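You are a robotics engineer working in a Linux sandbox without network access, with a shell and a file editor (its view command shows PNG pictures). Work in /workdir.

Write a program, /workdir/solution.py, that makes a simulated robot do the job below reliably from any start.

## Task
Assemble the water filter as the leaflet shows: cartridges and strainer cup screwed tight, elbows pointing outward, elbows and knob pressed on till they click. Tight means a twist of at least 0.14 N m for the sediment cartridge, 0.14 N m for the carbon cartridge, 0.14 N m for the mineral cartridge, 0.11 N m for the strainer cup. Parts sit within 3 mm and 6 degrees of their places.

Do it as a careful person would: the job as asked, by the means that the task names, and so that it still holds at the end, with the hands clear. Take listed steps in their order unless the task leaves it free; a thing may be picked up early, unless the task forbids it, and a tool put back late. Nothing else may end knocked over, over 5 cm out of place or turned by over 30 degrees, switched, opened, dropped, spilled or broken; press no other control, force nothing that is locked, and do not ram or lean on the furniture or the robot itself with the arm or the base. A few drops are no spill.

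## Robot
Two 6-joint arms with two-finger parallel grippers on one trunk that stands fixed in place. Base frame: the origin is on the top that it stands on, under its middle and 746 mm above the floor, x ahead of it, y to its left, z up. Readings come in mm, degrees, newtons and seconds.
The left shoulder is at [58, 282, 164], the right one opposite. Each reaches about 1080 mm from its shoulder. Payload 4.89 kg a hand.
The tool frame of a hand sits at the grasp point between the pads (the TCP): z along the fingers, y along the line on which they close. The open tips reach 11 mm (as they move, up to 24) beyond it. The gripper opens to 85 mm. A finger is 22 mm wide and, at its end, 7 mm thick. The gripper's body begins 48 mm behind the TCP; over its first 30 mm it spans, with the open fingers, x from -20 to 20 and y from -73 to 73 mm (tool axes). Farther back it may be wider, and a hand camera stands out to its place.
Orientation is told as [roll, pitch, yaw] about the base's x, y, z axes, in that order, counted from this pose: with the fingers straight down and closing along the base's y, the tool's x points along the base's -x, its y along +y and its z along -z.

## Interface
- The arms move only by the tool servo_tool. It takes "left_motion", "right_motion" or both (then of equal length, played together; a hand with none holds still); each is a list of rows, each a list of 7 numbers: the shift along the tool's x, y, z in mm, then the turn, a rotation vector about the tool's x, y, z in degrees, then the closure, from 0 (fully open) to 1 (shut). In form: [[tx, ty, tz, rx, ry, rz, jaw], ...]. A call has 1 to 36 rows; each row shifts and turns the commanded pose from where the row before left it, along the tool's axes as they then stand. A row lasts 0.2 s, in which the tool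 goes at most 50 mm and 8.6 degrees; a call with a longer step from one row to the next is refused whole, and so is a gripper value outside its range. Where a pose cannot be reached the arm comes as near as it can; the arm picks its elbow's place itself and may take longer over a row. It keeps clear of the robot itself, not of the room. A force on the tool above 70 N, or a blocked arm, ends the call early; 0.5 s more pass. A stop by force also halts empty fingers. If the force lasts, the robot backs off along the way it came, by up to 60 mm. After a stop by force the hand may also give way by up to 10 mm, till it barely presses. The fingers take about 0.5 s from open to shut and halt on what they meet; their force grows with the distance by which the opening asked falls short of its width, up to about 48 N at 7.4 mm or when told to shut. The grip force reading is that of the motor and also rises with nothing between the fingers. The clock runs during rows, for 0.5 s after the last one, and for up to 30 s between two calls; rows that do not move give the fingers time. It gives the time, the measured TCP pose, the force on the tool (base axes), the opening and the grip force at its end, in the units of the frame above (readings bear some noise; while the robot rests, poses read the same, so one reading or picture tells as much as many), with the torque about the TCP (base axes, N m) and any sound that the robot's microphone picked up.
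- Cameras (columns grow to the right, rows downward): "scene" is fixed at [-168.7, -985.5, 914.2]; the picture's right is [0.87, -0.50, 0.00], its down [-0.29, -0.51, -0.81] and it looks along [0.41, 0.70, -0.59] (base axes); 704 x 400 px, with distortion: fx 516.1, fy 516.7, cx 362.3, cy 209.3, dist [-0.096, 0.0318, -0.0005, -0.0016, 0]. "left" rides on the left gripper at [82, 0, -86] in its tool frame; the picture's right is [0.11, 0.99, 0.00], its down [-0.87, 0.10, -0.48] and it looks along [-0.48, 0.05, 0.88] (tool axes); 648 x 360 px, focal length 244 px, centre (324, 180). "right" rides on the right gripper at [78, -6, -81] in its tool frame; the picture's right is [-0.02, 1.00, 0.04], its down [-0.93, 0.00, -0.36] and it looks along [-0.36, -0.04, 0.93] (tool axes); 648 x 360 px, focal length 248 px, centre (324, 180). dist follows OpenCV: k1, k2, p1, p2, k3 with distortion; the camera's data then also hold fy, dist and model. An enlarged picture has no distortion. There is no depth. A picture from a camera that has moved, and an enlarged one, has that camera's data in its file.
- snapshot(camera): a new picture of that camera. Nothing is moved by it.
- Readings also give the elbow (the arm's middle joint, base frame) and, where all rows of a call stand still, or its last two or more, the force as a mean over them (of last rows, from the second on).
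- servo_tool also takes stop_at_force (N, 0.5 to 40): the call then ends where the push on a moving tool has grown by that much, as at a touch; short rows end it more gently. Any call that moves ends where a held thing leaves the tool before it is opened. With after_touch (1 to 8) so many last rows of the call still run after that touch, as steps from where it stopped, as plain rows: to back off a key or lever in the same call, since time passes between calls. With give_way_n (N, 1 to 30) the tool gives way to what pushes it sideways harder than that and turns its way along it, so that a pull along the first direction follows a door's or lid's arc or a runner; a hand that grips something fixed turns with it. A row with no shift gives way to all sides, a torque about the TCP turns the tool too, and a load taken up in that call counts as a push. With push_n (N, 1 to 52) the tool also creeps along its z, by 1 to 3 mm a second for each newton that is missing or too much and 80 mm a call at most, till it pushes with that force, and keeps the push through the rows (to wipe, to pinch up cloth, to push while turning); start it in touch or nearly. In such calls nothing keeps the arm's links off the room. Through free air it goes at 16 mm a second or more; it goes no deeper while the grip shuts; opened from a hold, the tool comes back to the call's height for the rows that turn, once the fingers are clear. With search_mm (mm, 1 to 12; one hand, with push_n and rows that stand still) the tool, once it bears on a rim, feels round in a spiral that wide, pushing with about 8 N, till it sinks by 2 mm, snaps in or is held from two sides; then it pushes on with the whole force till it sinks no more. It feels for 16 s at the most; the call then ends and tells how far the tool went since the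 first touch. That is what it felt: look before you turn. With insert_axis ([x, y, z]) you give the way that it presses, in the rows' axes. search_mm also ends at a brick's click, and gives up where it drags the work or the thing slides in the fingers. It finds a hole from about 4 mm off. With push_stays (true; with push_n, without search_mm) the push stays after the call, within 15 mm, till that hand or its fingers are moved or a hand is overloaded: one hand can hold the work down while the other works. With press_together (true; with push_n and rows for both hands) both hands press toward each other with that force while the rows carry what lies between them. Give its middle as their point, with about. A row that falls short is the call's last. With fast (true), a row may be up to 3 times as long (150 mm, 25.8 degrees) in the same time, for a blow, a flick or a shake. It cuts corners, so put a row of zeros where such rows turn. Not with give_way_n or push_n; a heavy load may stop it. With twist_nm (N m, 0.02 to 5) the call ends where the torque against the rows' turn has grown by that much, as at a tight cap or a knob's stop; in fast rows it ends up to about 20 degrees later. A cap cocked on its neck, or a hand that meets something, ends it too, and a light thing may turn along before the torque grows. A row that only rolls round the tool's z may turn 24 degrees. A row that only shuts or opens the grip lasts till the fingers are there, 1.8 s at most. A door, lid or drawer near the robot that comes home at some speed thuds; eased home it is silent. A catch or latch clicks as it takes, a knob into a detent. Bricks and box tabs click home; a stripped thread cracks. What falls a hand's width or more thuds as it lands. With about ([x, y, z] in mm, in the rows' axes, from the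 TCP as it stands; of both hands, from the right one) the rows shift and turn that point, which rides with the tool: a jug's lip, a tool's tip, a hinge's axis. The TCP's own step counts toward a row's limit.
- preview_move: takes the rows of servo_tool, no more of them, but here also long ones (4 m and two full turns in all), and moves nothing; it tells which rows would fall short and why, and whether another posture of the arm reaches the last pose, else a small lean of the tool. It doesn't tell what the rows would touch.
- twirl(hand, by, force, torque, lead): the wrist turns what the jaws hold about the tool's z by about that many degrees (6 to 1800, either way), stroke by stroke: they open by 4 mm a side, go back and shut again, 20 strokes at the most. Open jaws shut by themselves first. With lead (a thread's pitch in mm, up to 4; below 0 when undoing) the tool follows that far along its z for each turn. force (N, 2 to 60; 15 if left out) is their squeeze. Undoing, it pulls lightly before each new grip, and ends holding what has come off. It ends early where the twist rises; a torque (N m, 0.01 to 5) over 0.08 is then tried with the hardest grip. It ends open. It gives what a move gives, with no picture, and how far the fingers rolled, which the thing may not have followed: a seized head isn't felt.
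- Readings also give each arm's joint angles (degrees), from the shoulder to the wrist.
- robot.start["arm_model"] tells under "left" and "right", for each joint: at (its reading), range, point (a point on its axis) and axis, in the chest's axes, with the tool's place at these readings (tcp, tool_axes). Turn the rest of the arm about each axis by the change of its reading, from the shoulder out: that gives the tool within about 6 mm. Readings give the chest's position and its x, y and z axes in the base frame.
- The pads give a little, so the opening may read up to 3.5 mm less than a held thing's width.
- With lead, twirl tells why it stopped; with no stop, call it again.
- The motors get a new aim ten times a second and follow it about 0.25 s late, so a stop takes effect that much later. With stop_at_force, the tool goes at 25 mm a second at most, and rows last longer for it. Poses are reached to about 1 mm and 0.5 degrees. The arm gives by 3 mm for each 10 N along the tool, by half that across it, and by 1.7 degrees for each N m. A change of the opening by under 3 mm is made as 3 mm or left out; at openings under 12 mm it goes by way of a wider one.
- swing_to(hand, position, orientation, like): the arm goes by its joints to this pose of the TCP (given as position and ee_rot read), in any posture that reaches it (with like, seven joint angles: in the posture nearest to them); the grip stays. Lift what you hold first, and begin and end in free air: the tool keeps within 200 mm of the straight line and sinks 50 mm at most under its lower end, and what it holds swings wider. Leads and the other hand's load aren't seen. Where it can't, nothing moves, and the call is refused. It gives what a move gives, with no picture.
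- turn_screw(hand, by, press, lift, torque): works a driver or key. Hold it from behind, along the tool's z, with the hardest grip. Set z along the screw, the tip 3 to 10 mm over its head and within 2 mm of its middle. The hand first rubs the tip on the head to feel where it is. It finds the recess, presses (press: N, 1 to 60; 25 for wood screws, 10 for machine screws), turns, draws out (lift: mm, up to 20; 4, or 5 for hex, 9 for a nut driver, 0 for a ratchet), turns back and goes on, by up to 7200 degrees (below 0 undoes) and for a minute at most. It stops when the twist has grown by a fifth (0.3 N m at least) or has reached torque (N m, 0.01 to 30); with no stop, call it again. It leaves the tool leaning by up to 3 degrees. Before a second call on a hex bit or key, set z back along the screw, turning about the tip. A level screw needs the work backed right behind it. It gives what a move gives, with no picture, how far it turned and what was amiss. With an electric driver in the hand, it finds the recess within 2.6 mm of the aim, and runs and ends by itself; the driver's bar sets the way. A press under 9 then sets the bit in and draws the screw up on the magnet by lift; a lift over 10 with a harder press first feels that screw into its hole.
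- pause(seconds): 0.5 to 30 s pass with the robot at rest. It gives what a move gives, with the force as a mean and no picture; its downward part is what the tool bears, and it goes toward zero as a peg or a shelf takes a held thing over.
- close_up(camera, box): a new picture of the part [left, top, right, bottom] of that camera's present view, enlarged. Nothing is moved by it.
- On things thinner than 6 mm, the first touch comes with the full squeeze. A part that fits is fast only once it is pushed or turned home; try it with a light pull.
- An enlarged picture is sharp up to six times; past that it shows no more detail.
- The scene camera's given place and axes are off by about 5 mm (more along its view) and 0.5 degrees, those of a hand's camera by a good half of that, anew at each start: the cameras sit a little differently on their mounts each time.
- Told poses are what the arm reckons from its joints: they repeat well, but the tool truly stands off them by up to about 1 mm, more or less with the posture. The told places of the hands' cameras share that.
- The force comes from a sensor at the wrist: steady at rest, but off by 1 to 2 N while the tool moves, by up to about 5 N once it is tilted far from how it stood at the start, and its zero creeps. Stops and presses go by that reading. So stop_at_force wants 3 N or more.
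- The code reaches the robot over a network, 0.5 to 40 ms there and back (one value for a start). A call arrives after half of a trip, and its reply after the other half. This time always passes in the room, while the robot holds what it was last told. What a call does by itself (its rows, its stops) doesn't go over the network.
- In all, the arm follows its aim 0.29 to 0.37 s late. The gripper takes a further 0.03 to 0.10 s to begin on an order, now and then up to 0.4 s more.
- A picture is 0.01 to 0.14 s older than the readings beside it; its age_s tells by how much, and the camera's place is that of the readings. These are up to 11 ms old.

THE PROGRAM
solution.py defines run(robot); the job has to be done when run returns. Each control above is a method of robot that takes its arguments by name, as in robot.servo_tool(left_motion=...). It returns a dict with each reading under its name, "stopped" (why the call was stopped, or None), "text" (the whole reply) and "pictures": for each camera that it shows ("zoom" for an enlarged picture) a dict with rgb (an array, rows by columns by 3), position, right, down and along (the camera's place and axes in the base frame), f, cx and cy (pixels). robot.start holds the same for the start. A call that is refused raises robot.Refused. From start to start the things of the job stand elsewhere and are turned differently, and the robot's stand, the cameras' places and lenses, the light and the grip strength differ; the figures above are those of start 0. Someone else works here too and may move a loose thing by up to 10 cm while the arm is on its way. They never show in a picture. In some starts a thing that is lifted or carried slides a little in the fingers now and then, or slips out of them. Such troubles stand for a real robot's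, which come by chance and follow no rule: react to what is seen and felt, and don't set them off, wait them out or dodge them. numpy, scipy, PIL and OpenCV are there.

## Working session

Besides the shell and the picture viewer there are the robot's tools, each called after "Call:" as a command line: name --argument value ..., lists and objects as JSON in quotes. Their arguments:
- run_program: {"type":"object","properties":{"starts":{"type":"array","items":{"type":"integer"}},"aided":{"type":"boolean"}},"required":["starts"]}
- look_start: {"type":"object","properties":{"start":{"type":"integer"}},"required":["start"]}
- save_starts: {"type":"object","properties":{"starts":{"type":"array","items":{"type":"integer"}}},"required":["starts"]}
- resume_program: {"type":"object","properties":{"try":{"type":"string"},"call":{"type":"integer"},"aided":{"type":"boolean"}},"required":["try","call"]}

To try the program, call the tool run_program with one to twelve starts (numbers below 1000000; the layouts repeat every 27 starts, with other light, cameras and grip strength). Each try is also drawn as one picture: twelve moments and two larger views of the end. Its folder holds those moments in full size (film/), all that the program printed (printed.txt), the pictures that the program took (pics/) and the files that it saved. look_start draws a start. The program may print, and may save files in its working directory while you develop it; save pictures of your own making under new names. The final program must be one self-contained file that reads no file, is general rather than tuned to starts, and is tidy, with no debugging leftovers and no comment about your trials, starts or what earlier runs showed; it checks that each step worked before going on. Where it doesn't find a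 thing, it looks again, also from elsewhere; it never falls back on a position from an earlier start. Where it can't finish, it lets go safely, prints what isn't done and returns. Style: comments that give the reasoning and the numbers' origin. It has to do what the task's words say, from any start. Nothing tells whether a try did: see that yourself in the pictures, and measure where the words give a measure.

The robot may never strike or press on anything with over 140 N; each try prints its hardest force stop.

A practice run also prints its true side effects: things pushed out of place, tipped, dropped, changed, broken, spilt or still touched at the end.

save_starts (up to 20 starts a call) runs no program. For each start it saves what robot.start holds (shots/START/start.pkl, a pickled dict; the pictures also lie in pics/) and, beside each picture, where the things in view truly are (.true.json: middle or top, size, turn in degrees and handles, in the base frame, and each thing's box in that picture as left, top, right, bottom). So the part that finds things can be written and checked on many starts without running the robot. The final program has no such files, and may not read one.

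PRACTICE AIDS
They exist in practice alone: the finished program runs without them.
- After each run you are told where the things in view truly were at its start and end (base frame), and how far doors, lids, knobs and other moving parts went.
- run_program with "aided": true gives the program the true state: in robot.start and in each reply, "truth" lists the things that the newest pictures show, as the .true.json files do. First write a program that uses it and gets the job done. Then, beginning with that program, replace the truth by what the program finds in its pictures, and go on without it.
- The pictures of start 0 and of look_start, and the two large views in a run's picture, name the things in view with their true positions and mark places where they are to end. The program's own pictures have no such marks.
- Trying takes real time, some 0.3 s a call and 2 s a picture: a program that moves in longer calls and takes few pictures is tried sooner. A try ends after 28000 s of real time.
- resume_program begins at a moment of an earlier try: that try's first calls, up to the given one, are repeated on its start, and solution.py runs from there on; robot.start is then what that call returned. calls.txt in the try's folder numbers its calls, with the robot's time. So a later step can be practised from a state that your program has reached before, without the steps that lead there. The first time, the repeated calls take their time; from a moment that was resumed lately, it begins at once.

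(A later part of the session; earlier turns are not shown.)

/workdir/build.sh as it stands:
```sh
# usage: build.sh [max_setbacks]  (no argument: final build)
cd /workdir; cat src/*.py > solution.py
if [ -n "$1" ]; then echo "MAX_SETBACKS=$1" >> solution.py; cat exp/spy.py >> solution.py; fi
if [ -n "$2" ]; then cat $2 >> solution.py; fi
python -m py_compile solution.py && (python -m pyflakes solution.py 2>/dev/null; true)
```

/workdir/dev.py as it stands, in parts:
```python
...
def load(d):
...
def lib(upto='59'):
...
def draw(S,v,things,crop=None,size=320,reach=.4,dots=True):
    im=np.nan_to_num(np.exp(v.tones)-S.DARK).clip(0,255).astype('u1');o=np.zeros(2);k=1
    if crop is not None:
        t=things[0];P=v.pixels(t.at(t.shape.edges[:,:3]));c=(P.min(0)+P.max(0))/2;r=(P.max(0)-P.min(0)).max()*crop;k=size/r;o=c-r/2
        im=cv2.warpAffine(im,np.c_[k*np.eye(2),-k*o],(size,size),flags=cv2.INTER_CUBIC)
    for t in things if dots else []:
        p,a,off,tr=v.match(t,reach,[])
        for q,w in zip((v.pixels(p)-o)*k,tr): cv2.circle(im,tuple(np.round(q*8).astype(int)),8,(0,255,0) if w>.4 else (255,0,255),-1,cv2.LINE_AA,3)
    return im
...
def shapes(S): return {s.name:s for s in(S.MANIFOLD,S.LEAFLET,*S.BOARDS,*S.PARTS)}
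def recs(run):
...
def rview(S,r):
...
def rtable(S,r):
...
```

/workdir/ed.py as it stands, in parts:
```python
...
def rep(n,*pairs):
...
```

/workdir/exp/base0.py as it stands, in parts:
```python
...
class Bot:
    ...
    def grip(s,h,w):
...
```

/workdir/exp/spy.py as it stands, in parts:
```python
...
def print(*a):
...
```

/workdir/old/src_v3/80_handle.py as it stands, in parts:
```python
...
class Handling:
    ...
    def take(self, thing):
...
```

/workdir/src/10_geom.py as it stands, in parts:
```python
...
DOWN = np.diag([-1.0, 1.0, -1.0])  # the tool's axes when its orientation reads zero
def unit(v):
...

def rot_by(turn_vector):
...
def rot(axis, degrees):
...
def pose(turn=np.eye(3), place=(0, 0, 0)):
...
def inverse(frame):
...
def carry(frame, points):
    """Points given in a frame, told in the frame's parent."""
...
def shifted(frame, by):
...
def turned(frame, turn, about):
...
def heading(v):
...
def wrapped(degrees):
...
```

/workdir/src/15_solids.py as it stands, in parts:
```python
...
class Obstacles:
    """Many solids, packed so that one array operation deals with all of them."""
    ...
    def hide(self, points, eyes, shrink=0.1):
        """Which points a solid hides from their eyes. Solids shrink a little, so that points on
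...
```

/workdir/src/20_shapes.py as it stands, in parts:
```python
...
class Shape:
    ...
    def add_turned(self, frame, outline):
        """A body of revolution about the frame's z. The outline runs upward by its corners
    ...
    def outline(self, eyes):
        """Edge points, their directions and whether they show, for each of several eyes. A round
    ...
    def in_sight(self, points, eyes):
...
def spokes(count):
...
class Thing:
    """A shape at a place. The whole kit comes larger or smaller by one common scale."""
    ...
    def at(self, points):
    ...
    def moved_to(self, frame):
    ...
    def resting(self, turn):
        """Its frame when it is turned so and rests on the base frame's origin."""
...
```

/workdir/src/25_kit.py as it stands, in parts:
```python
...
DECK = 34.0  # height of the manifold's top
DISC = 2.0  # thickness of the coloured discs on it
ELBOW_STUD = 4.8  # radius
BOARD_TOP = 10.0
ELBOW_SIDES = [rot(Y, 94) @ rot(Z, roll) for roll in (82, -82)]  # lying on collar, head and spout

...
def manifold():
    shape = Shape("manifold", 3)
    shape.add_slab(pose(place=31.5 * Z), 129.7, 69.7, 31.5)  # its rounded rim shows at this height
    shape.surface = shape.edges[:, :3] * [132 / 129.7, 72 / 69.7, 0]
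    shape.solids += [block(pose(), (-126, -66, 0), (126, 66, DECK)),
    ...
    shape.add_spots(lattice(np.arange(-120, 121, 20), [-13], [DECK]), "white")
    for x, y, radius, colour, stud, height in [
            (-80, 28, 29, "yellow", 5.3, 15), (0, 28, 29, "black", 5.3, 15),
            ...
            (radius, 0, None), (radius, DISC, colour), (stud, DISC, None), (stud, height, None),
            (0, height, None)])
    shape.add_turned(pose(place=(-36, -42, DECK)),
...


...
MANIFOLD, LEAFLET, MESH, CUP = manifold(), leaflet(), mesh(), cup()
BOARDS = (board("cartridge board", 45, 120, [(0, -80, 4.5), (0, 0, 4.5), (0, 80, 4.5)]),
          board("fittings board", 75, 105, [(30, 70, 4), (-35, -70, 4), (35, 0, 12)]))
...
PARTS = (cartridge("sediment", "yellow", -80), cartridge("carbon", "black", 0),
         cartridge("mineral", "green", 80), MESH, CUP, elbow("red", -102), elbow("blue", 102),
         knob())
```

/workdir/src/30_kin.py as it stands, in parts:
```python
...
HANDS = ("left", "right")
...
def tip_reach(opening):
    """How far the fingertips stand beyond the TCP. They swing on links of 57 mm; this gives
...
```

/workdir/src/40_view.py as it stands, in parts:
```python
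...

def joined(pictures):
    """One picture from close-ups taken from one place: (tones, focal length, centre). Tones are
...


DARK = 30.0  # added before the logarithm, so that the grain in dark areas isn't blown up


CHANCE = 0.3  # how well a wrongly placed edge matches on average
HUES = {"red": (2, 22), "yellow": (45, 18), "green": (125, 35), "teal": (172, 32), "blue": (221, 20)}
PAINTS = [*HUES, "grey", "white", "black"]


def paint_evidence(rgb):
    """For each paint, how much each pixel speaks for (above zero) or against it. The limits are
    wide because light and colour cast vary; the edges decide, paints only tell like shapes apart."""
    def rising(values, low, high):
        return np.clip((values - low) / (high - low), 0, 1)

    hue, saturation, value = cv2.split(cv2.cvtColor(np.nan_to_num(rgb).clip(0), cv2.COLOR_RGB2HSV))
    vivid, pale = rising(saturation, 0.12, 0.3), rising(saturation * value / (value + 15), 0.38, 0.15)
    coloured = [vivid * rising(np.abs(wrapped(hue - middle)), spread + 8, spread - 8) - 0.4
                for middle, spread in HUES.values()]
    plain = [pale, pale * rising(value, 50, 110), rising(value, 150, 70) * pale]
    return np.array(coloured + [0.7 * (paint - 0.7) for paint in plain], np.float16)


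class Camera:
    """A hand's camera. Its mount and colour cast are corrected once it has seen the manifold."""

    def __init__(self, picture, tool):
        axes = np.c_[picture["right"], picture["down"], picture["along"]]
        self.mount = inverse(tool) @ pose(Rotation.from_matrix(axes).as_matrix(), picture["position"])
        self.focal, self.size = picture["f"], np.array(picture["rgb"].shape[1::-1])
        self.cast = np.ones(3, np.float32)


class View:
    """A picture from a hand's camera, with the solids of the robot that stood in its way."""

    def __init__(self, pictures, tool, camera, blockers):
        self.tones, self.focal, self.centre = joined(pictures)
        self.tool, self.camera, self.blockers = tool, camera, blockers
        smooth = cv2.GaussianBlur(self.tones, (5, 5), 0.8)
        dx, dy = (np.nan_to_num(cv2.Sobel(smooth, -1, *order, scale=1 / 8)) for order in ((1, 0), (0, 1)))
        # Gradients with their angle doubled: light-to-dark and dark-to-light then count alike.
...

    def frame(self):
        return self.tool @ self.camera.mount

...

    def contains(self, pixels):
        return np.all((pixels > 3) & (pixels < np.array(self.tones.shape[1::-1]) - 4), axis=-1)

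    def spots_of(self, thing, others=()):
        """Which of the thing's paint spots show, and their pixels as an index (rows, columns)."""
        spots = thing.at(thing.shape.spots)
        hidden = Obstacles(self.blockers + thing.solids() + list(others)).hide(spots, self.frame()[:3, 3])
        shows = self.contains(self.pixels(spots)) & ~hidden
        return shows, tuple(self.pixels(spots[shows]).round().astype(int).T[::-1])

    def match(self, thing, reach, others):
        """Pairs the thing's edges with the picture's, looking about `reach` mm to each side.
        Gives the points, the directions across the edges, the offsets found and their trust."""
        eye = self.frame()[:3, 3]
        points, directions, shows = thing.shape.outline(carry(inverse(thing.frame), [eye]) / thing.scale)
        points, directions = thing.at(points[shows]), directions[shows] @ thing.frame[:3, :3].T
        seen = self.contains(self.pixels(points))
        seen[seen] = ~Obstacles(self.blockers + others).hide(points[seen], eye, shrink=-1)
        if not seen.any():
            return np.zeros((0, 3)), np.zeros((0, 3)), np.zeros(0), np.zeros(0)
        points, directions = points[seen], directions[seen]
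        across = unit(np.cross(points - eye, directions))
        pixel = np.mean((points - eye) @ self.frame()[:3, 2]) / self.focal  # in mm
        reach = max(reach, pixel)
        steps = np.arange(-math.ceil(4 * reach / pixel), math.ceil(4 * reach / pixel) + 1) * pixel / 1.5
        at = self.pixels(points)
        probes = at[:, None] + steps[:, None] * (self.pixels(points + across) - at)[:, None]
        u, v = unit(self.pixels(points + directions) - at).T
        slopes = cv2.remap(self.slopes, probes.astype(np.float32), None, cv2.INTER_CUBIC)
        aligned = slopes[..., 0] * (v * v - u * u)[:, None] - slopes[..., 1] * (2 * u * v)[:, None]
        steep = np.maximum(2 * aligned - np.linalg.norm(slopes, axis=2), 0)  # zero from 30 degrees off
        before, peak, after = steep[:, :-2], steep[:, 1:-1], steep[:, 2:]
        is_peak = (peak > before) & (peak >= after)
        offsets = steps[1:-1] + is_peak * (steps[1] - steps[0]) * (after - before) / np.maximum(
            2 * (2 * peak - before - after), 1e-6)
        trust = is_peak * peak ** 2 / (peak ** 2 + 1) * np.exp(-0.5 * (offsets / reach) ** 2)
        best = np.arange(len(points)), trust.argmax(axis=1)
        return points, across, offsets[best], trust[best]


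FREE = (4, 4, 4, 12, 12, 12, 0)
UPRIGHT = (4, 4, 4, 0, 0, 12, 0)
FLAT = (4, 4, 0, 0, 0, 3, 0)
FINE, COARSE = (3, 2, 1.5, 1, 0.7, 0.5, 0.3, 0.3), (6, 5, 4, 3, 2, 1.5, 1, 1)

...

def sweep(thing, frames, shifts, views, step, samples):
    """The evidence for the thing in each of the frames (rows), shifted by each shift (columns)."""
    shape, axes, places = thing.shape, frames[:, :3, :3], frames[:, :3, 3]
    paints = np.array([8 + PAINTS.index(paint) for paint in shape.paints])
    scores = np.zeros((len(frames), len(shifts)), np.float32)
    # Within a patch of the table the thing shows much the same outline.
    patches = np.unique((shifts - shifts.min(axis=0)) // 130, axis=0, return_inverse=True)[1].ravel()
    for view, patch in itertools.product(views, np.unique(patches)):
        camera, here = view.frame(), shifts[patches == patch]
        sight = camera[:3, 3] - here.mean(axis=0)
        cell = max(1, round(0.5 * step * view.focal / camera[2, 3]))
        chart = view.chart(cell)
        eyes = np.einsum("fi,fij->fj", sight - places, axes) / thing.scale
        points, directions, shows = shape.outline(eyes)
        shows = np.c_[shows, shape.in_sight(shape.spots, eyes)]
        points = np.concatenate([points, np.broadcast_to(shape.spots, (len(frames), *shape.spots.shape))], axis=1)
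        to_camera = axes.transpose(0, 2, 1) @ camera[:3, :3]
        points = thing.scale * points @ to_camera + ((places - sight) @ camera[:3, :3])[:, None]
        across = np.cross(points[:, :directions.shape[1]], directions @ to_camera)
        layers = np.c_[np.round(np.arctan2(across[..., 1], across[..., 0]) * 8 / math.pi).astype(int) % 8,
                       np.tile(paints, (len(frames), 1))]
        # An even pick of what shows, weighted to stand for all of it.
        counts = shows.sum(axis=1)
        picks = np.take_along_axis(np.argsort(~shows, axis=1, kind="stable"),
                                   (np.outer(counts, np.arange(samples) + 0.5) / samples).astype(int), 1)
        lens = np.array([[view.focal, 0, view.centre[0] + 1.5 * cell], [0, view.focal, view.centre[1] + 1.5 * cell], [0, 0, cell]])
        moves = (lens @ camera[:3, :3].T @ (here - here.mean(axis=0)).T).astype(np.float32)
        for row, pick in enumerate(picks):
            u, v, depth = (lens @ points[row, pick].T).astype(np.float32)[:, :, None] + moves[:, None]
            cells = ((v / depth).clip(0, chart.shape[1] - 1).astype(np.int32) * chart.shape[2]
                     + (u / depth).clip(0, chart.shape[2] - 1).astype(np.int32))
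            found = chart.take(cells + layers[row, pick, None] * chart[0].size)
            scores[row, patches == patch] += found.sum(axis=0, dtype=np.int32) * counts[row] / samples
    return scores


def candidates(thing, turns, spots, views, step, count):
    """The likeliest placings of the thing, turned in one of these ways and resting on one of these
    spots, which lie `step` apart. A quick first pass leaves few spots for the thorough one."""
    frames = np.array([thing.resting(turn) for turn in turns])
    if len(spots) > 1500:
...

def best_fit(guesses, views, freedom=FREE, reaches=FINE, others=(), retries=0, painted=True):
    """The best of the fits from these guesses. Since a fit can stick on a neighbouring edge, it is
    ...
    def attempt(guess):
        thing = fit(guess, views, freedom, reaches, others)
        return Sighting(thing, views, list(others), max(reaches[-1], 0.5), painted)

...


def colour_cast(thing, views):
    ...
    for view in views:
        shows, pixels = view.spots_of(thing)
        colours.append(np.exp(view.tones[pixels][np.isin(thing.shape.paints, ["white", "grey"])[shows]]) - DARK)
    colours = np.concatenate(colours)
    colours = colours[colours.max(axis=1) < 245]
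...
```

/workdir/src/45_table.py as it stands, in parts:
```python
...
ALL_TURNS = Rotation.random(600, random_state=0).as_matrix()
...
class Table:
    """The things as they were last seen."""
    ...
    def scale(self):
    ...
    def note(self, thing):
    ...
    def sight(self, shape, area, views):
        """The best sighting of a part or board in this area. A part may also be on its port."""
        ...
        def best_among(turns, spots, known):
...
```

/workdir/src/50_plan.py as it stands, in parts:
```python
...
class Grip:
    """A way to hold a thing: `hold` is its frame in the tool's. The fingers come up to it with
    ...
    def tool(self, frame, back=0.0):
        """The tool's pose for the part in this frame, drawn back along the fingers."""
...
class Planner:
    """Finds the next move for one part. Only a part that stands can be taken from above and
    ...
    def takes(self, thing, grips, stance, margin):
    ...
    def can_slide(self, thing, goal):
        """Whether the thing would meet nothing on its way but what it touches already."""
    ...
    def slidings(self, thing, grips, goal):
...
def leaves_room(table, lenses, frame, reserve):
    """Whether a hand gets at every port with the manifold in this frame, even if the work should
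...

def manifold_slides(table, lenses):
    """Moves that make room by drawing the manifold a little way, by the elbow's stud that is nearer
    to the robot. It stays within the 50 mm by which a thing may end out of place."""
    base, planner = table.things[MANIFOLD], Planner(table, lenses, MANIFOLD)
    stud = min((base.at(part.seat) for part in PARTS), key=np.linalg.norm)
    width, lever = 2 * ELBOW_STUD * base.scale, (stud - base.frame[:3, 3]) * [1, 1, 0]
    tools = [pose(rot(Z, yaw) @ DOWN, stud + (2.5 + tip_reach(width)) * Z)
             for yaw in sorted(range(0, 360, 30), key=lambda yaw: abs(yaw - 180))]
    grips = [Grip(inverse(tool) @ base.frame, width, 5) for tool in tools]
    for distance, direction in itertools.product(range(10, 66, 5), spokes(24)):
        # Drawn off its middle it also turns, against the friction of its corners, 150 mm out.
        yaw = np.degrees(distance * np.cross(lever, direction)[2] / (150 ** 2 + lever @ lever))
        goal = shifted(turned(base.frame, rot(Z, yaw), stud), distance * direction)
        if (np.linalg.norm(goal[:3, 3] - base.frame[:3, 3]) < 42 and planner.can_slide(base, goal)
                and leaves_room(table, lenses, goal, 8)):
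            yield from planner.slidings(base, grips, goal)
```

```bash
cd /workdir; export OMP_NUM_THREADS=1 OPENBLAS_NUM_THREADS=1; cat ed.py; python - <<'E'
from ed import rep
rep('25','''ELBOW_STUD = 4.8  # radius
''','',
'''ELBOW_SIDES =''','''# The manifold's studs: x, y, radius, height; and the radius and colour of the disc round each.
STUDS = [(-80, 28, 5.3, 15, 29, "yellow"), (0, 28, 5.3, 15, 29, "black"),
         (80, 28, 5.3, 15, 29, "green"), (-102, -42, 4.8, 14.5, 16, "red"),
         (102, -42, 4.8, 14.5, 16, "blue"), (36, -42, 3.3, 12.3, 12, "grey")]
ELBOW_SIDES =''',
('''    for x, y, radius, colour, stud, height in [''','''(0, height, None)])'''),'''    for x, y, radius, height, disc, colour in STUDS:
        shape.add_turned(pose(place=(x, y, DECK)), [
            (disc, 0, None), (disc, DISC, colour), (radius, DISC, None), (radius, height, None),
            ''')
s=open('src/50_plan.py').read();i=s.index('def manifold_slides')
open('src/50_plan.py','w').write(s[:i]+'''def manifold_slides(table, lenses):
    """Moves that make room by drawing the manifold a little way by one of its studs. It stays well
    within the 50 mm by which a thing may end out of place."""
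    base, planner, handles = table.things[MANIFOLD], Planner(table, lenses, MANIFOLD), []
    for x, y, radius, *_ in STUDS:
        stud, width = base.at((x, y, DECK + DISC)), 2 * radius * base.scale
        tools = [pose(rot(Z, yaw) @ DOWN, stud + (2.5 + tip_reach(width)) * Z)
                 for yaw in sorted(range(0, 360, 30), key=lambda yaw: abs(yaw - 180))]
        grips = [Grip(inverse(tool) @ base.frame, width, 5) for tool in tools]
        if any(any(planner.takes(base, grips, stance, 0)) for stance in planner.stances):
            handles.append((stud, grips))
    for distance, (stud, grips), way in itertools.product(range(10, 66, 5), handles, spokes(24)):
        # Drawn off its middle it also turns, against the friction of its corners, 150 mm out.
        lever = (stud - base.frame[:3, 3]) * [1, 1, 0]
        yaw = np.degrees(distance * np.cross(lever, way)[2] / (150 ** 2 + lever @ lever))
        goal = shifted(turned(base.frame, rot(Z, yaw), stud), distance * way)
        if (np.linalg.norm(goal[:3, 3] - base.frame[:3, 3]) < 42 and planner.can_slide(base, goal)
                and leaves_room(table, lenses, goal, 8)):
            yield from planner.slidings(base, grips, goal)
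''')
E
sed -n 78,95p src/25_kit.py
cat > t19.py <<'E'
from dev import *
S=lib();from sol import *
lens={h:np.array([80,0,-83.]) for h in HANDS}
for s in map(int,sys.argv[1:]):
    tr={}
    for f in glob.glob('shots/%d/pics/*.true.json'%s):
        J=json.load(open(f));J=J['things'] if isinstance(J,dict) else J
        tr.update({t['name']:t for t in J})
    t=tr['filter manifold'];z=t['foot_top_z'][0];T=Table();T.surveyed=True;T.note(Thing(MANIFOLD,pose(rot(Z,t['yaw']),[*t['centre'][:2],z]),t['size'][0]/264))
    l=tr['water filter leaflet'];R=rot(Z,l['yaw']);T.note(Thing(LEAFLET,pose(R,np.r_[l['centre'][:2],z]-R[:,1]*96),1))
    F=T.things[MANIFOLD].frame;ok=[int(leaves_room(T,lens,F,r)) for r in(-10,-5,0,3,8,15,25)]
    if all(ok): continue
    print('%2d'%s,t['centre'][:2],t['yaw'],round(T.scale(),2),ok,end=' ')
    if not ok[3]:
        t0=time.time();m=next(manifold_slides(T,lens),None)
        print(m and (m.hand,(inverse(F)@m.grip.tool(F))[:2,3].round()/T.scale(),(m.goal-F)[:2,3].round(),round(wrapped(heading(m.goal[:3,0])-heading(F[:3,0])))),'%.0fs'%(time.time()-t0),end='')
    print(flush=True)
E
ls shots | tr '\n' ' '; (timeout 550 python t19.py $(seq 0 10) > /tmp/a.txt 2>&1 &); timeout 550 python t19.py $(seq 11 26); sleep 15; cat /tmp/a.txt
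```

```text
import glob
def rep(n,*pairs):
    f=glob.glob('/workdir/src/%s*.py'%n)[0] if n[:2].isdigit() else n;s=open(f).read()
    for a,b in zip(pairs[::2],pairs[1::2]):
        if isinstance(a,tuple):
            i=s.index(a[0]);j=s.index(a[1],i) if a[1] else len(s);s=s[:i]+b+s[j:]
        else:
            assert s.count(a)==1,(f,s.count(a),a);s=s.replace(a,b)
    open(f,'w').write(s)
                             (14.7, 11.2, "teal"), (14.9, 23.4, None), (13.1, 26, "teal"),
                             (0, 26, None)])
    return part


def manifold():
    shape = Shape("manifold", 3)
    shape.add_slab(pose(place=31.5 * Z), 129.7, 69.7, 31.5)  # its rounded rim shows at this height
    shape.surface = shape.edges[:, :3] * [132 / 129.7, 72 / 69.7, 0]
    shape.solids += [block(pose(), (-126, -66, 0), (126, 66, DECK)),
                     block(pose(), (-132, -72, 0), (132, 72, 6))]
    shape.add_spots(lattice(np.arange(-120, 121, 20), [-13], [DECK]), "white")
    for x, y, radius, height, disc, colour in STUDS:
        shape.add_turned(pose(place=(x, y, DECK)), [
            (disc, 0, None), (disc, DISC, colour), (radius, DISC, None), (radius, height, None),
            (0, height, None)])
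    shape.add_turned(pose(place=(-36, -42, DECK)),
                     [(11.6, 0, None), (11.6, 10.4, None), (8.5, 10.4, None)])
0 1 10 11 12 13 14 15 16 17 18 19 2 20 21 22 23 24 25 26 27 28 3 4 5 54 6 7 8 9 11 [241.0, -5.0] -173.0 1.03 [0, 0, 0, 0, 0, 0, 0] ('right', array([-79.59,  28.15]), array([25., -1.]), 1) 33s
12 [251.0, -28.0] -14.0 0.96 [1, 1, 1, 0, 0, 0, 0] ('right', array([-80.03,  28.06]), array([ 9., -1.]), -1) 0s
16 [221.0, -27.0] -29.0 0.94 [0, 0, 0, 0, 0, 0, 0] ('right', array([ 0.  , 27.68]), array([34.,  0.]), -2) 69s
 1 [212.0, -68.0] 178.0 1.07 [0, 0, 0, 0, 0, 0, 0] ('right', array([79.57, 28.09]), array([ -4., -30.]), 6) 71s
 2 [250.0, 117.0] 3.0 0.99 [1, 1, 1, 1, 1, 1, 0] 
```

```bash
cd /workdir; python - <<'E'
from ed import rep
rep('45','''        sighting = best_among(ALL_TURNS, spots, [sighting.thing])
''','''        turns = ALL_TURNS[ALL_TURNS[:, 2, 2] > -0.5] if shape is MESH else ALL_TURNS
        sighting = best_among(turns, spots, [sighting.thing])
''')
E
sh build.sh 5; cp -r src old/src_v4
```

```text
(no output)
```

Call:
run_program --starts '[1,11,16,5,6,20,9,22]' --aided true

```text
start 1: the simulator could not run this start; take another

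start 11: the simulator could not run this start; take another

start 16: the simulator could not run this start; take another

start 5: the simulator could not run this start; take another

start 6: the simulator could not run this start; take another

start 20: the simulator could not run this start; take another

start 9: the simulator could not run this start; take another

start 22: the simulator could not run this start; take another
```

```bash
cd /workdir; ls -dt runs/* | head -12; df -h /workdir /tmp | cat; du -sh runs; free -g
```

```text
runs/017_start22
runs/017_start9
runs/017_start20
runs/017_start5
runs/017_start11
runs/017_start1
runs/017_start6
runs/017_start16
runs/016_start16
runs/016_start1
runs/016_start8
runs/016_start20
Filesystem      Size  Used Avail Use% Mounted on
/dev/vda        252G  3.3G   78G   4% /
/dev/vda        252G  3.3G   78G   4% /
1.8G	runs
               total        used        free      shared  buff/cache   available
Mem:               3           0           3           0           0           3
Swap:              0           0           0
```

```bash
cd /workdir; for d in runs/017_*; do echo $d; ls -la --time-style=full-iso $d | tail -n +2 | head -8; done 2>&1 | head -60
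```

```text
runs/017_start1
drwxr-xr-x  4 agent agent   4096 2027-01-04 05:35:22.812515711 +0000 .
drwxr-xr-x 50 agent agent   4096 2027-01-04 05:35:36.604516215 +0000 ..
drwxr-xr-x  2 agent agent   4096 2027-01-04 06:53:11.618356833 +0000 .link
-rw-r--r--  1 agent agent   3841 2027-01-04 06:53:11.612686352 +0000 log.txt
drwxr-xr-x  2 agent agent   4096 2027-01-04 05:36:58.623323745 +0000 pics
-rw-r--r--  1 agent agent      0 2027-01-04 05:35:22.517986123 +0000 printed.txt
-rw-r--r--  1 agent agent 107456 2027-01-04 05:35:22.231889800 +0000 solution.py
runs/017_start11
drwxr-xr-x  4 agent agent   4096 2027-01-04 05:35:22.908515715 +0000 .
drwxr-xr-x 50 agent agent   4096 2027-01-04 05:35:36.604516215 +0000 ..
drwxr-xr-x  2 agent agent   4096 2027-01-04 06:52:09.636679637 +0000 .link
-rw-r--r--  1 agent agent   3834 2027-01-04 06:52:09.440684080 +0000 log.txt
drwxr-xr-x  2 agent agent   4096 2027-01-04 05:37:00.994834363 +0000 pics
-rw-r--r--  1 agent agent      0 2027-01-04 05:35:22.620515704 +0000 printed.txt
-rw-r--r--  1 agent agent 107456 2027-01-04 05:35:22.323428805 +0000 solution.py
runs/017_start16
drwxr-xr-x  4 agent agent   4096 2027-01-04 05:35:18.928515569 +0000 .
drwxr-xr-x 50 agent agent   4096 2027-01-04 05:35:36.604516215 +0000 ..
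drwxr-xr-x  2 agent agent   4096 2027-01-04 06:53:08.244686229 +0000 .link
-rw-r--r--  1 agent agent   3821 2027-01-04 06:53:08.240686229 +0000 log.txt
drwxr-xr-x  2 agent agent   4096 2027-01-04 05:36:55.090230635 +0000 pics
-rw-r--r--  1 agent agent      0 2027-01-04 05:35:18.592515557 +0000 printed.txt
-rw-r--r--  1 agent agent 107456 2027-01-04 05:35:18.289387285 +0000 solution.py
runs/017_start20
drwxr-xr-x  4 agent agent   4096 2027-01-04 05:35:37.720516256 +0000 .
drwxr-xr-x 50 agent agent   4096 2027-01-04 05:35:36.604516215 +0000 ..
drwxr-xr-x  2 agent agent   4096 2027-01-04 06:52:22.499266951 +0000 .link
-rw-r--r--  1 agent agent   3842 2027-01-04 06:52:22.392684553 +0000 log.txt
drwxr-xr-x  2 agent agent   4096 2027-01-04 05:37:19.673182650 +0000 pics
-rw-r--r--  1 agent agent      0 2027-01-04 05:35:36.340516206 +0000 printed.txt
-rw-r--r--  1 agent agent 107456 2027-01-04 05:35:35.909393215 +0000 solution.py
runs/017_start22
drwxr-xr-x  4 agent agent   4096 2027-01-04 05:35:38.268516276 +0000 .
drwxr-xr-x 50 agent agent   4096 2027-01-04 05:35:36.604516215 +0000 ..
drwxr-xr-x  2 agent agent   4096 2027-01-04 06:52:21.351467439 +0000 .link
-rw-r--r--  1 agent agent   3818 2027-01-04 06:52:21.196684509 +0000 log.txt
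drwxr-xr-x  2 agent agent   4096 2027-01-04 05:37:20.297191203 +0000 pics
-rw-r--r--  1 agent agent      0 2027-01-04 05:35:36.979030601 +0000 printed.txt
-rw-r--r--  1 agent agent 107456 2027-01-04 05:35:36.613271333 +0000 solution.py
runs/017_start5
drwxr-xr-x  4 agent agent   4096 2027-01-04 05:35:34.760516148 +0000 .
drwxr-xr-x 50 agent agent   4096 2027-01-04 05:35:36.604516215 +0000 ..
drwxr-xr-x  2 agent agent   4096 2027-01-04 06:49:48.304678921 +0000 .link
-rw-r--r--  1 agent agent   3042 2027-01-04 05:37:42.916520832 +0000 log.txt
drwxr-xr-x  2 agent agent   4096 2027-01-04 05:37:10.527844155 +0000 pics
-rw-r--r--  1 agent agent      0 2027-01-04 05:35:33.524516103 +0000 printed.txt
-rw-r--r--  1 agent agent 107456 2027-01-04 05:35:33.198410566 +0000 solution.py
runs/017_start6
drwxr-xr-x  4 agent agent   4096 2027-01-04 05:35:21.736515672 +0000 .
drwxr-xr-x 50 agent agent   4096 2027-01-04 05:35:36.604516215 +0000 ..
drwxr-xr-x  2 agent agent  12288 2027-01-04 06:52:04.972683916 +0000 .link
-rw-r--r--  1 agent agent   3715 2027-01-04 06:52:04.744683908 +0000 log.txt
drwxr-xr-x  2 agent agent   4096 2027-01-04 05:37:00.921909638 +0000 pics
-rw-r--r--  1 agent agent      0 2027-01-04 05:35:21.433236428 +0000 printed.txt
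-rw-r--r--  1 agent agent 107456 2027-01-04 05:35:21.135568585 +0000 solution.py
runs/017_start9
drwxr-xr-x  4 agent agent   4096 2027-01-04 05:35:38.176516273 +0000 .
drwxr-xr-x 50 agent agent   4096 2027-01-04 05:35:36.604516215 +0000 ..
drwxr-xr-x  2 agent agent   4096 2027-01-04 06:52:22.657131901 +0000 .link
```

```bash
cd /workdir; tail -22 runs/017_start1/log.txt | cut -c1-200; echo; tail -5 runs/017_start6/log.txt | cut -c1-200; echo; tail -3 runs/017_start5/log.txt | cut -c1-200; dmesg 2>/dev/null | tail -5
```

```text
    #67 74 r n15 [267.9 -147.1 224.9] [27.2 -1.3 24.9] F[1.1 0.2 -1.1] Mz0.03 w85.1/0 
    #71 77 r n11 [196.4 -72.2 229.1] [5.8 -9.7 -9.0] F[-0.2 0.1 -0.3] Mz0.00 w85.1/0 
    #75 81 r n16 [259.0 -133.6 231.4] [-7.3 9.6 -92.6] F[0.5 0.1 -0.4] Mz-0.01 w85.1/0 
    #78 84 r n11 [261.5 41.5 358.2] [-6.6 -15.4 -79.6] F[-0.2 0.3 0.5] Mz-0.02 w85.1/0 
    #82 87 r n11 [359.0 -154.3 317.2] [-19.4 15.9 -86.8] F[1.5 0.3 -0.6] Mz0.03 w85.1/0 
    #86 90 r n9 [235.6 -130.9 350.5] [1.7 10.4 -80.0] F[0.4 -0.1 -0.1] Mz-0.02 w85.1/0 
  calibrate mani [211.6 -68.2 25.4] lean0.0 ERR[-0.4 -0.2 0.3] yaw0.1 s1.068/1.068 q v19
    #90 93 r n9 [339.1 -205.4 358.3] [-6.8 -15.4 -79.7] F[-0.5 0.5 0.7] Mz0.00 w85.1/0 
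    #98 96 r n11 [434.9 -401.1 317.6] [-19.1 15.8 -86.6] F[1.1 0.4 -0.8] Mz-0.01 w85.1/0 
    #106 99 r n9 [313.6 -376.7 349.8] [1.2 10.4 -80.3] F[0.5 -0.3 -0.3] Mz0.01 w85.1/0 
  search sedi [227.4 224.8 66.8] lean0.0 ERR[-0.6 -0.2 -0.2] 0.0 q0.37 v22
  search mine [150.9 176.7 33.3] lean89.3 ERR[-0.1 -0.3 0.3] 0.3 q0.31 v22
  search red  [157.9 -206.9 20.1] lean93.2 ERR[-0.0 0.7 0.2] -0.8 q0.35 v22
  search blue [368.2 -282.1 10.1] lean92.8 ERR[0.4 -0.1 -0.7] -1.2 q0.30 v22
  search flow [159.5 -327.4 21.3] lean0.0 ERR[-0.5 -0.4 -0.7] 0.0 q0.38 v22
  search stra [259.0 -217.2 26.6] lean91.9 ERR[-0.0 -0.2 0.6] -0.1 q0.29 v22
  search carb [329.9 245.6 33.3] lean89.7 ERR[-0.1 -0.4 -0.7] -0.3 q0.30 v22
  search mesh [290.9 -268.9 26.8] lean0.0 ERR[-0.1 0.1 1.8] 0.0 q0.29 v22
  search cart [228.3 223.6 8.3] lean0.0 ERR[1.3 -1.4 0.3] yaw179.6 s1.068/0.364 q0.41 v22
  search cart [283.0 -199.6 8.3] lean0.0 ERR[56.0 -424.6 0.3] yaw93.5 s1.068/0.364 q0.11 v22
  search fitt [225.1 -255.2 8.3] lean0.0 ERR[1.1 -0.2 0.3] yaw-0.4 s1.068/0.606 q0.33 v22
MOVE 99 #112 manifold right 0 slide [208.1 -98.7 -0.7] lean 0 slant 0>0 w11.3/21.3

  search carb [369.3 207.0 26.1] lean90.2 ERR[-0.7 1.0 -0.9] 0.2 q0.28 v22
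  search mesh [465.8 -254.0 19.1] lean0.0 ERR[-0.2 -0.0 1.1] 0.0 q0.29 v22
  search cart [291.1 233.6 1.2] lean0.0 ERR[0.1 -0.4 0.2] yaw-179.9 s1.057/0.360 q0.35 v22
  search fitt [377.0 -247.0 1.2] lean0.0 ERR[-1.0 -0.0 0.2] yaw0.2 s1.057/0.602 q0.40 v22
MOVE 102 #123 sediment cartridge left 0 mount slant 0>0 w51.8/63.8

    #112 101 r n9 [300.9 -252.7 356.1] [-6.0 9.9 -81.1] F[0.8 -0.3 -0.6] Mz0.01 w85.3/0 
  search sedi [358.9 310.9 23.5] lean90.1 ERR[-0.1 -0.1 -0.5] 0.1 q0.39 v22
  search mine [244.2 321.9 24.1] lean90.1 ERR[0.2 -0.1 0.1] 0.1 q0.36 v22
```

```bash
cd /workdir; export OMP_NUM_THREADS=1 OPENBLAS_NUM_THREADS=1; cat > t20.py <<'E'
from dev import *
import resource
rss=lambda:resource.getrusage(resource.RUSAGE_SELF).ru_maxrss//1024
S=lib('99');from sol import *
SH=shapes(S);print('import',rss())
R=recs('016_start8');t0=time.time();V=[rview(S,r) for r in R[20:23]];V2=[rview(S,r) for r in R[10:13]];print('views',rss(),[v.tones.shape for v in V+V2],time.time()-t0)
T=rtable(S,R[22]);area=np.array([(10,-450),(570,10)])
for sh in (*PARTS[2:],*BOARDS):
    t0=time.time();s=T.sight(sh,area,V);print(sh.name,'%.2f'%s.quality,rss(),'%.1fs'%(time.time()-t0))
E
python t20.py
```

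```text
import 79
views 303 [(895, 1290, 3), (974, 1290, 3), (927, 1290, 3), (688, 1290, 3), (934, 1290, 3), (893, 1290, 3)] 1.4048821926116943
mineral cartridge -0.11 410 1.9s
mesh strainer 0.17 428 2.8s
strainer cup 0.23 467 2.7s
red elbow 0.34 468 4.2s
blue elbow 0.34 468 4.4s
flow knob 0.40 468 2.4s
cartridge board 0.05 468 1.7s
fittings board 0.43 468 1.7s
```

```bash
cd /workdir; free -m | head -2; export OMP_NUM_THREADS=1 OPENBLAS_NUM_THREADS=1; python - <<'E'
s=open('src/40_view.py').read()
i=s.index('def joined');j=s.index('    def frame(self):')
new='''DARK = 30.0  # added before the logarithm, so that the grain in dark areas isn't blown up
CHANCE = 0.3  # how well a wrongly placed edge matches on average
# The kit's colours: hue, and how far light and cameras may shift it.
HUES = {"red": (2, 22), "yellow": (45, 18), "green": (125, 35), "teal": (172, 32),
        "blue": (221, 20)}
PAINTS = [*HUES, "grey", "white", "black"]


def joined(pictures):
    """One picture from close-ups taken from one place: (tones, focal length, centre). Tones are
    logarithms, so that the close-ups' different exposures can be evened out where they overlap."""
    focal = min(picture["f"] for picture in pictures)
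    corners = [(np.array([(0, 0), picture["rgb"].shape[1::-1]]) - [picture["cx"], picture["cy"]])
               * focal / picture["f"] for picture in pictures]
    low, high = np.min(corners, axis=(0, 1)), np.max(corners, axis=(0, 1))
    width, height = np.round(high - low).astype(int)
    tones = np.full((height, width, 3), np.nan, np.float32)
    gains = [np.zeros(3, np.float32)]
    for picture, (corner, far_corner) in zip(pictures, corners - low):
        zoom, (left, top) = focal / picture["f"], corner.astype(int)
        window = tones[top:math.ceil(far_corner[1]), left:math.ceil(far_corner[0])]
        tile = cv2.warpAffine(np.log(picture["rgb"] + np.float32(DARK)),
                              np.c_[zoom * np.eye(2), corner % 1 + (zoom - 1) / 2],
                              window.shape[1::-1], borderValue=(np.nan,) * 3)
        overlap = (window - tile)[np.isfinite(window + tile)[..., 0]]
        if overlap.size:
            gains.append(np.median(overlap, axis=0))
        np.copyto(window, tile + gains[-1], where=np.isnan(window))
    tones -= np.mean(gains, axis=0)
    return tones, focal, -low - 0.5


def edge_slopes(tones):
    """The gradients with their angle doubled, so that light-to-dark and dark-to-light count alike.
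    An edge that just stands out from the grain has the length 100."""
    doubled = np.zeros((*tones.shape[:2], 2), np.float32)
    for channel in range(3):
        dx, dy = (cv2.patchNaNs(cv2.Sobel(tones[..., channel], -1, *order, scale=1 / 8))
                  for order in ((1, 0), (0, 1)))
        doubled[..., 0] += (dx + dy) * (dx - dy)
        doubled[..., 1] += 2 * dx * dy
    cv2.GaussianBlur(doubled, (3, 3), 0.6, dst=doubled)
    steepness = np.sqrt(np.hypot(doubled[..., :1], doubled[..., 1:]))
    grain = max(3 * np.median(steepness[::4, ::4]), 0.025)
    doubled /= steepness * (grain / 100) + 1e-9
    return doubled.astype(np.int16)


def paint_evidence(rgb):
    """For each paint, how much each pixel speaks for (above zero) or against it. The limits are
    wide because light and colour cast vary; edges decide, paints only tell like shapes apart."""
    def rising(values, low, high):
        return np.clip((values - low) / (high - low), 0, 1)

    hue, saturation, value = cv2.split(cv2.cvtColor(rgb, cv2.COLOR_RGB2HSV))
    vivid = rising(saturation, 0.12, 0.3)
    pale = rising(saturation * value / (value + 15), 0.38, 0.15)
    for middle, spread in HUES.values():
        yield vivid * rising(np.abs(wrapped(hue - middle)), spread + 8, spread - 8) - 0.4
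    for plain in (pale, pale * rising(value, 50, 110), pale * rising(value, 150, 70)):
        yield 0.7 * (plain - 0.7)


class Camera:
    """A hand's camera. Its mount and colour cast are corrected once it has seen the manifold."""

    def __init__(self, picture, tool):
        axes = Rotation.from_matrix(np.c_[picture["right"], picture["down"], picture["along"]])
        self.mount = inverse(tool) @ pose(axes.as_matrix(), picture["position"])
        self.focal, self.size = picture["f"], np.array(picture["rgb"].shape[1::-1])
        self.cast = np.ones(3, np.float32)


class View:
    """A picture from a hand's camera, with the solids of the robot that stood in its way."""

    def __init__(self, pictures, tool, camera, blockers):
        self.tool, self.camera, self.blockers = tool, camera, blockers
        tones, self.focal, self.centre = joined(pictures)
        cv2.GaussianBlur(tones, (5, 5), 0.8, dst=tones)
        self.slopes, self.is_blank = edge_slopes(tones), np.isnan(tones[..., 0])
        self.rgb = cv2.convertScaleAbs(np.fmax(np.exp(tones, tones), DARK, tones), beta=-DARK)
        self.charts = {}

    def chart(self, cell):
        """Evidence (in hundredths) for edges of eight directions, then for each paint, in cells of
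        so many pixels. Where edges run every way, as in print, none of them counts."""
        if cell not in self.charts:
            u, v = cv2.split(self.slopes)
            length, around = np.hypot(u, v), np.ones((2 * cell + 1,) * 2, np.uint8)
            steeps = (cv2.dilate(a * u + b * v - length, around)[::cell, ::cell].clip(0)
                      for a, b, _ in 2 * spokes(8).astype(np.float32))
            edges = [steep ** 2 / (steep ** 2 + 100 ** 2) for steep in steeps]
            clutter = np.maximum(sum(edges) / len(edges), CHANCE)
            layers = itertools.chain((edge - clutter for edge in edges),
                                     paint_evidence(self.rgb[::cell, ::cell] / self.camera.cast))
            chart = np.array([np.round(100 * layer).astype(np.int8) for layer in layers])
            chart[:, self.is_blank[::cell, ::cell]] = 0
            self.charts = {cell: np.pad(chart, ((0, 0), (1, 1), (1, 1)))}  # they are large
        return self.charts[cell]

'''
open('src/40_view.py','w').write(s[:i]+new+s[j:])
from ed import rep
rep('40',('    def contains(self','FREE = ('),'''    def contains(self, pixels):
        return np.all((pixels > 3) & (pixels < np.array(self.rgb.shape[1::-1]) - 4), axis=-1)

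    def colours_of(self, thing, others=()):
        """Which of the thing's paint spots show, and the colours at all of them."""
        spots, solids = thing.at(thing.shape.spots), [*self.blockers, *thing.solids(), *others]
        pixels = self.pixels(spots)
        shows = self.contains(pixels) & ~Obstacles(solids).hide(spots, self.frame()[:3, 3])
        columns, rows = pixels.round().astype(int).T * shows
        return shows, self.rgb[rows, columns].astype(np.float32)

    def match(self, thing, reach, others):
        """Pairs the thing's edges with the picture's, looking about `reach` mm to each side.
        Gives the points, the directions across the edges, the offsets found and their trust."""
        eye = self.frame()[:3, 3]
        own_eye = carry(inverse(thing.frame), [eye]) / thing.scale
        points, directions, shows = thing.shape.outline(own_eye)
        points, directions = thing.at(points[shows]), directions[shows] @ thing.frame[:3, :3].T
        seen = self.contains(self.pixels(points))
        seen[seen] = ~Obstacles([*self.blockers, *others]).hide(points[seen], eye, shrink=-1)
        if not seen.any():
            return np.zeros((0, 3)), np.zeros((0, 3)), np.zeros(0), np.zeros(0)
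        points, directions = points[seen], directions[seen]
        across = unit(np.cross(points - eye, directions))
        pixel = np.mean((points - eye) @ self.frame()[:3, 2]) / self.focal  # in mm
        reach, step = max(reach, pixel), pixel / 1.5
        steps = step * np.arange(-math.ceil(4 * reach / pixel), math.ceil(4 * reach / pixel) + 1)
        at = self.pixels(points)
        probes = at[:, None] + steps[:, None] * (self.pixels(points + across) - at)[:, None]
        slopes = cv2.remap(self.slopes, probes.astype(np.float32), None, cv2.INTER_CUBIC) / 100
        u, v = unit(self.pixels(points + directions) - at).T
        aligned = slopes[..., 0] * (v * v - u * u)[:, None] - slopes[..., 1] * (2 * u * v)[:, None]
        steep = np.maximum(2 * aligned - np.linalg.norm(slopes, axis=2), 0)  # none if 30 degrees off
        before, peak, after = steep[:, :-2], steep[:, 1:-1], steep[:, 2:]
        is_peak, bend = (peak > before) & (peak >= after), 2 * peak - before - after
        offsets = steps[1:-1] + is_peak * step * (after - before) / np.maximum(2 * bend, 1e-6)
        trust = is_peak * peak ** 2 / (peak ** 2 + 1) * np.exp(-0.5 * (offsets / reach) ** 2)
        best = np.arange(len(points)), trust.argmax(axis=1)
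        return points, across, offsets[best], trust[best]


# How far a guess may be off: shifts along and turns about the base's axes, and scale.
''',
('FINE, COARSE = ','def sweep('),'''# How far each round of a fit looks for edges, in mm.
FINE, COARSE = (3, 2, 1.5, 1, 0.7, 0.5, 0.3, 0.3), (6, 5, 4, 3, 2, 1.5, 1, 1)


def fit(thing, views, freedom=FREE, reaches=FINE, others=(), remount=False):
    """Moves the thing till its edges lie on those in the views, by weighted least squares. With
    `remount` the camera's place on the hand, which the views share, is corrected as well."""
    freedom = np.r_[freedom, np.repeat([3, 0.5], 3) * remount]
    gone = np.zeros(len(freedom))
    for reach in reaches:
        middle, normal, pull = thing.middle(), np.eye(len(freedom)), -gone
        for view in views:
            points, across, offsets, trust = view.match(thing, reach, others)
            axes, eye = view.frame()[:3, :3], view.frame()[:3, 3]
            effect = freedom * np.c_[
                across, np.radians(np.cross(points - middle, across)),
                (across * (points - middle)).sum(axis=1),
                -across @ axes, -np.radians(np.cross(points - eye, across)) @ axes]
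            weighted = effect.T * trust / (2 * reach) ** 2
            normal, pull = normal + weighted @ effect, pull + weighted @ offsets
        step = np.linalg.solve(normal, pull)
        gone += step
        shift, spin, (growth,), slide, swivel = np.split(step * freedom, [3, 6, 7, 10])
        frame = turned(thing.frame, rot_by(spin), middle)
        frame = shifted(frame, shift + growth * (frame[:3, 3] - middle))
        thing = Thing(thing.shape, frame, thing.scale * (1 + growth))
        views[0].camera.mount = views[0].camera.mount @ pose(rot_by(swivel), slide)
    return thing


''',
('def sweep(','def best_fit('),'''def sweep(thing, frames, shifts, views, step, samples):
    """The evidence for the thing in each of the frames (rows), shifted by each shift (columns)."""
    shape, axes, places = thing.shape, frames[:, :3, :3], frames[:, :3, 3]
    spots = np.broadcast_to(shape.spots, (len(frames), *shape.spots.shape))
    paints = np.tile([8 + PAINTS.index(paint) for paint in shape.paints], (len(frames), 1))
    scores = np.zeros((len(frames), len(shifts)), np.float32)
    # Within a patch of the table the thing shows much the same outline.
    patches = (shifts - shifts.min(axis=0)) // 130 @ [1, 100, 0]
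    for view, patch in itertools.product(views, np.unique(patches)):
        camera, here = view.frame(), shifts[patches == patch]
        sight = camera[:3, 3] - here.mean(axis=0)
        cell = max(1, round(0.5 * step * view.focal / camera[2, 3]))
        chart = view.chart(cell)
        eyes = np.einsum("fi,fij->fj", sight - places, axes) / thing.scale
        points, directions, shows = shape.outline(eyes)
        shows = np.c_[shows, shape.in_sight(shape.spots, eyes)]
        to_camera = axes.transpose(0, 2, 1) @ camera[:3, :3]
        points = (thing.scale * np.hstack([points, spots]) @ to_camera
                  + ((places - sight) @ camera[:3, :3])[:, None])
        across = np.cross(points[:, :directions.shape[1]], directions @ to_camera)
        headings = np.round(np.arctan2(across[..., 1], across[..., 0]) * 8 / math.pi)
        layers = np.c_[headings.astype(int) % 8, paints]
        # An even pick of what shows, weighted to stand for all of it.
        weights = shows.sum(axis=1) / samples
        picks = np.take_along_axis(np.argsort(~shows, axis=1, kind="stable"),
                                   np.outer(weights, np.arange(samples) + 0.5).astype(int), 1)
        lens = np.c_[view.focal * X, view.focal * Y, [*(view.centre + 1.5 * cell), cell]]
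        moves = (lens @ camera[:3, :3].T @ (here - here.mean(axis=0)).T).astype(np.float32)
        for row, pick in enumerate(picks):
            placed = (lens @ points[row, pick].T).astype(np.float32)
            u, v, depth = placed[:, :, None] + moves[:, None]
            cells = ((v / depth).clip(0, chart.shape[1] - 1).astype(np.int32) * chart.shape[2]
                     + (u / depth).clip(0, chart.shape[2] - 1).astype(np.int32))
            found = chart.take(cells + layers[row, pick, None] * chart[0].size)
            scores[row, patches == patch] += found.sum(axis=0, dtype=np.int32) * weights[row]
    return scores


def candidates(thing, turns, spots, views, step, count):
    """The likeliest placings of the thing, turned in one of these ways and resting on one of these
    spots, which lie `step` apart. A quick first pass leaves few spots for the thorough one."""
    frames = np.array([thing.resting(turn) for turn in turns])
    batches = np.array_split(frames, math.ceil(len(frames) / 32))  # to spare memory
    if len(spots) > 1500:
        quick = [sweep(thing, batch, spots, views, step, 24).max(axis=0) for batch in batches]
        spots = spots[np.argsort(-np.max(quick, axis=0))[:1500]]
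    scores = np.vstack([sweep(thing, batch, spots, views, step, 120) for batch in batches])
    for _ in range(count):
        row, column = np.unravel_index(scores.argmax(), scores.shape)
        yield thing.moved_to(shifted(frames[row], spots[column]))
        # What lies within 35 degrees and three steps of it would only give the same fit again.
        alike = np.einsum("aij,ij->a", turns, turns[row]) > 1 + 2 * math.cos(math.radians(35))
        scores[np.ix_(alike, np.linalg.norm(spots - spots[column], axis=1) < 3 * step)] = -np.inf


class Sighting:
    """A fitted thing with the evidence for it: `weight` in all, which ranks rival fits, and
    `quality` per sample in sight. Where paints count, a coloured thing is nothing without its
    colour. From close by they don't, since the hand's shadow takes the colour away."""

    def __init__(self, thing, views, others, reach, painted):
        layers = np.array([PAINTS.index(paint) for paint in thing.shape.paints])
        evidence, colour = [np.zeros(20)], 0.0  # the zeros keep a glimpse from counting for much
        for view in views:
            evidence.append(view.match(thing, reach, others)[3] - CHANCE)
            if painted:
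                shows, rgb = view.colours_of(thing, others)
                paints = np.vstack(list(paint_evidence(rgb[None] / view.camera.cast)))
                evidence.append(paints[layers[shows], shows])
                colour += evidence[-1][layers[shows] < len(HUES)].sum()
        evidence = np.concatenate(evidence) - (colour < 0)
        self.thing, self.weight, self.quality = thing, evidence.sum(), evidence.mean()


''',
'Sighting(thing, views, list(others), max','Sighting(thing, views, others, max',
('''        shows, pixels = view.spots_of(thing)
''','''    colours = np.concatenate(colours)'''),'''        shows, rgb = view.colours_of(thing)
        colours.append(rgb[shows & np.isin(thing.shape.paints, ["white", "grey"])])
''')
rep('dev.py','''np.nan_to_num(np.exp(v.tones)-S.DARK).clip(0,255).astype('u1')''','v.rgb.copy()')
E
sed -i 's/v.tones.shape/v.rgb.shape/' t20.py; python t20.py; python -c "import numpy;print(numpy.__version__)"
```

```text
               total        used        free      shared  buff/cache   available
Mem:            3984         360        3539          13         312        3624
import 79
views 195 [(895, 1290, 3), (974, 1290, 3), (927, 1290, 3), (688, 1290, 3), (934, 1290, 3), (893, 1290, 3)] 0.7422668933868408
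mineral cartridge -0.01 198 1.8s
mesh strainer 0.17 228 3.2s
strainer cup 0.23 230 3.1s
red elbow 0.34 230 4.8s
blue elbow 0.34 230 4.9s
flow knob 0.40 230 2.9s
cartridge board 0.05 230 1.9s
fittings board 0.43 230 2.0s
2.3.5
```

```bash
cd /workdir; sh build.sh 5; rm -rf runs/017_*; cat > mem.sh <<'E'
while true; do echo "$(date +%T) $(free -m | awk 'NR==2{print $7}') $(ps -eo rss,comm | awk '/python/{printf "%d ",$1/1024}')"; sleep 30; done > /tmp/mem.txt
E
nohup setsid sh mem.sh >/dev/null 2>&1 &
```

```text
(no output)
```

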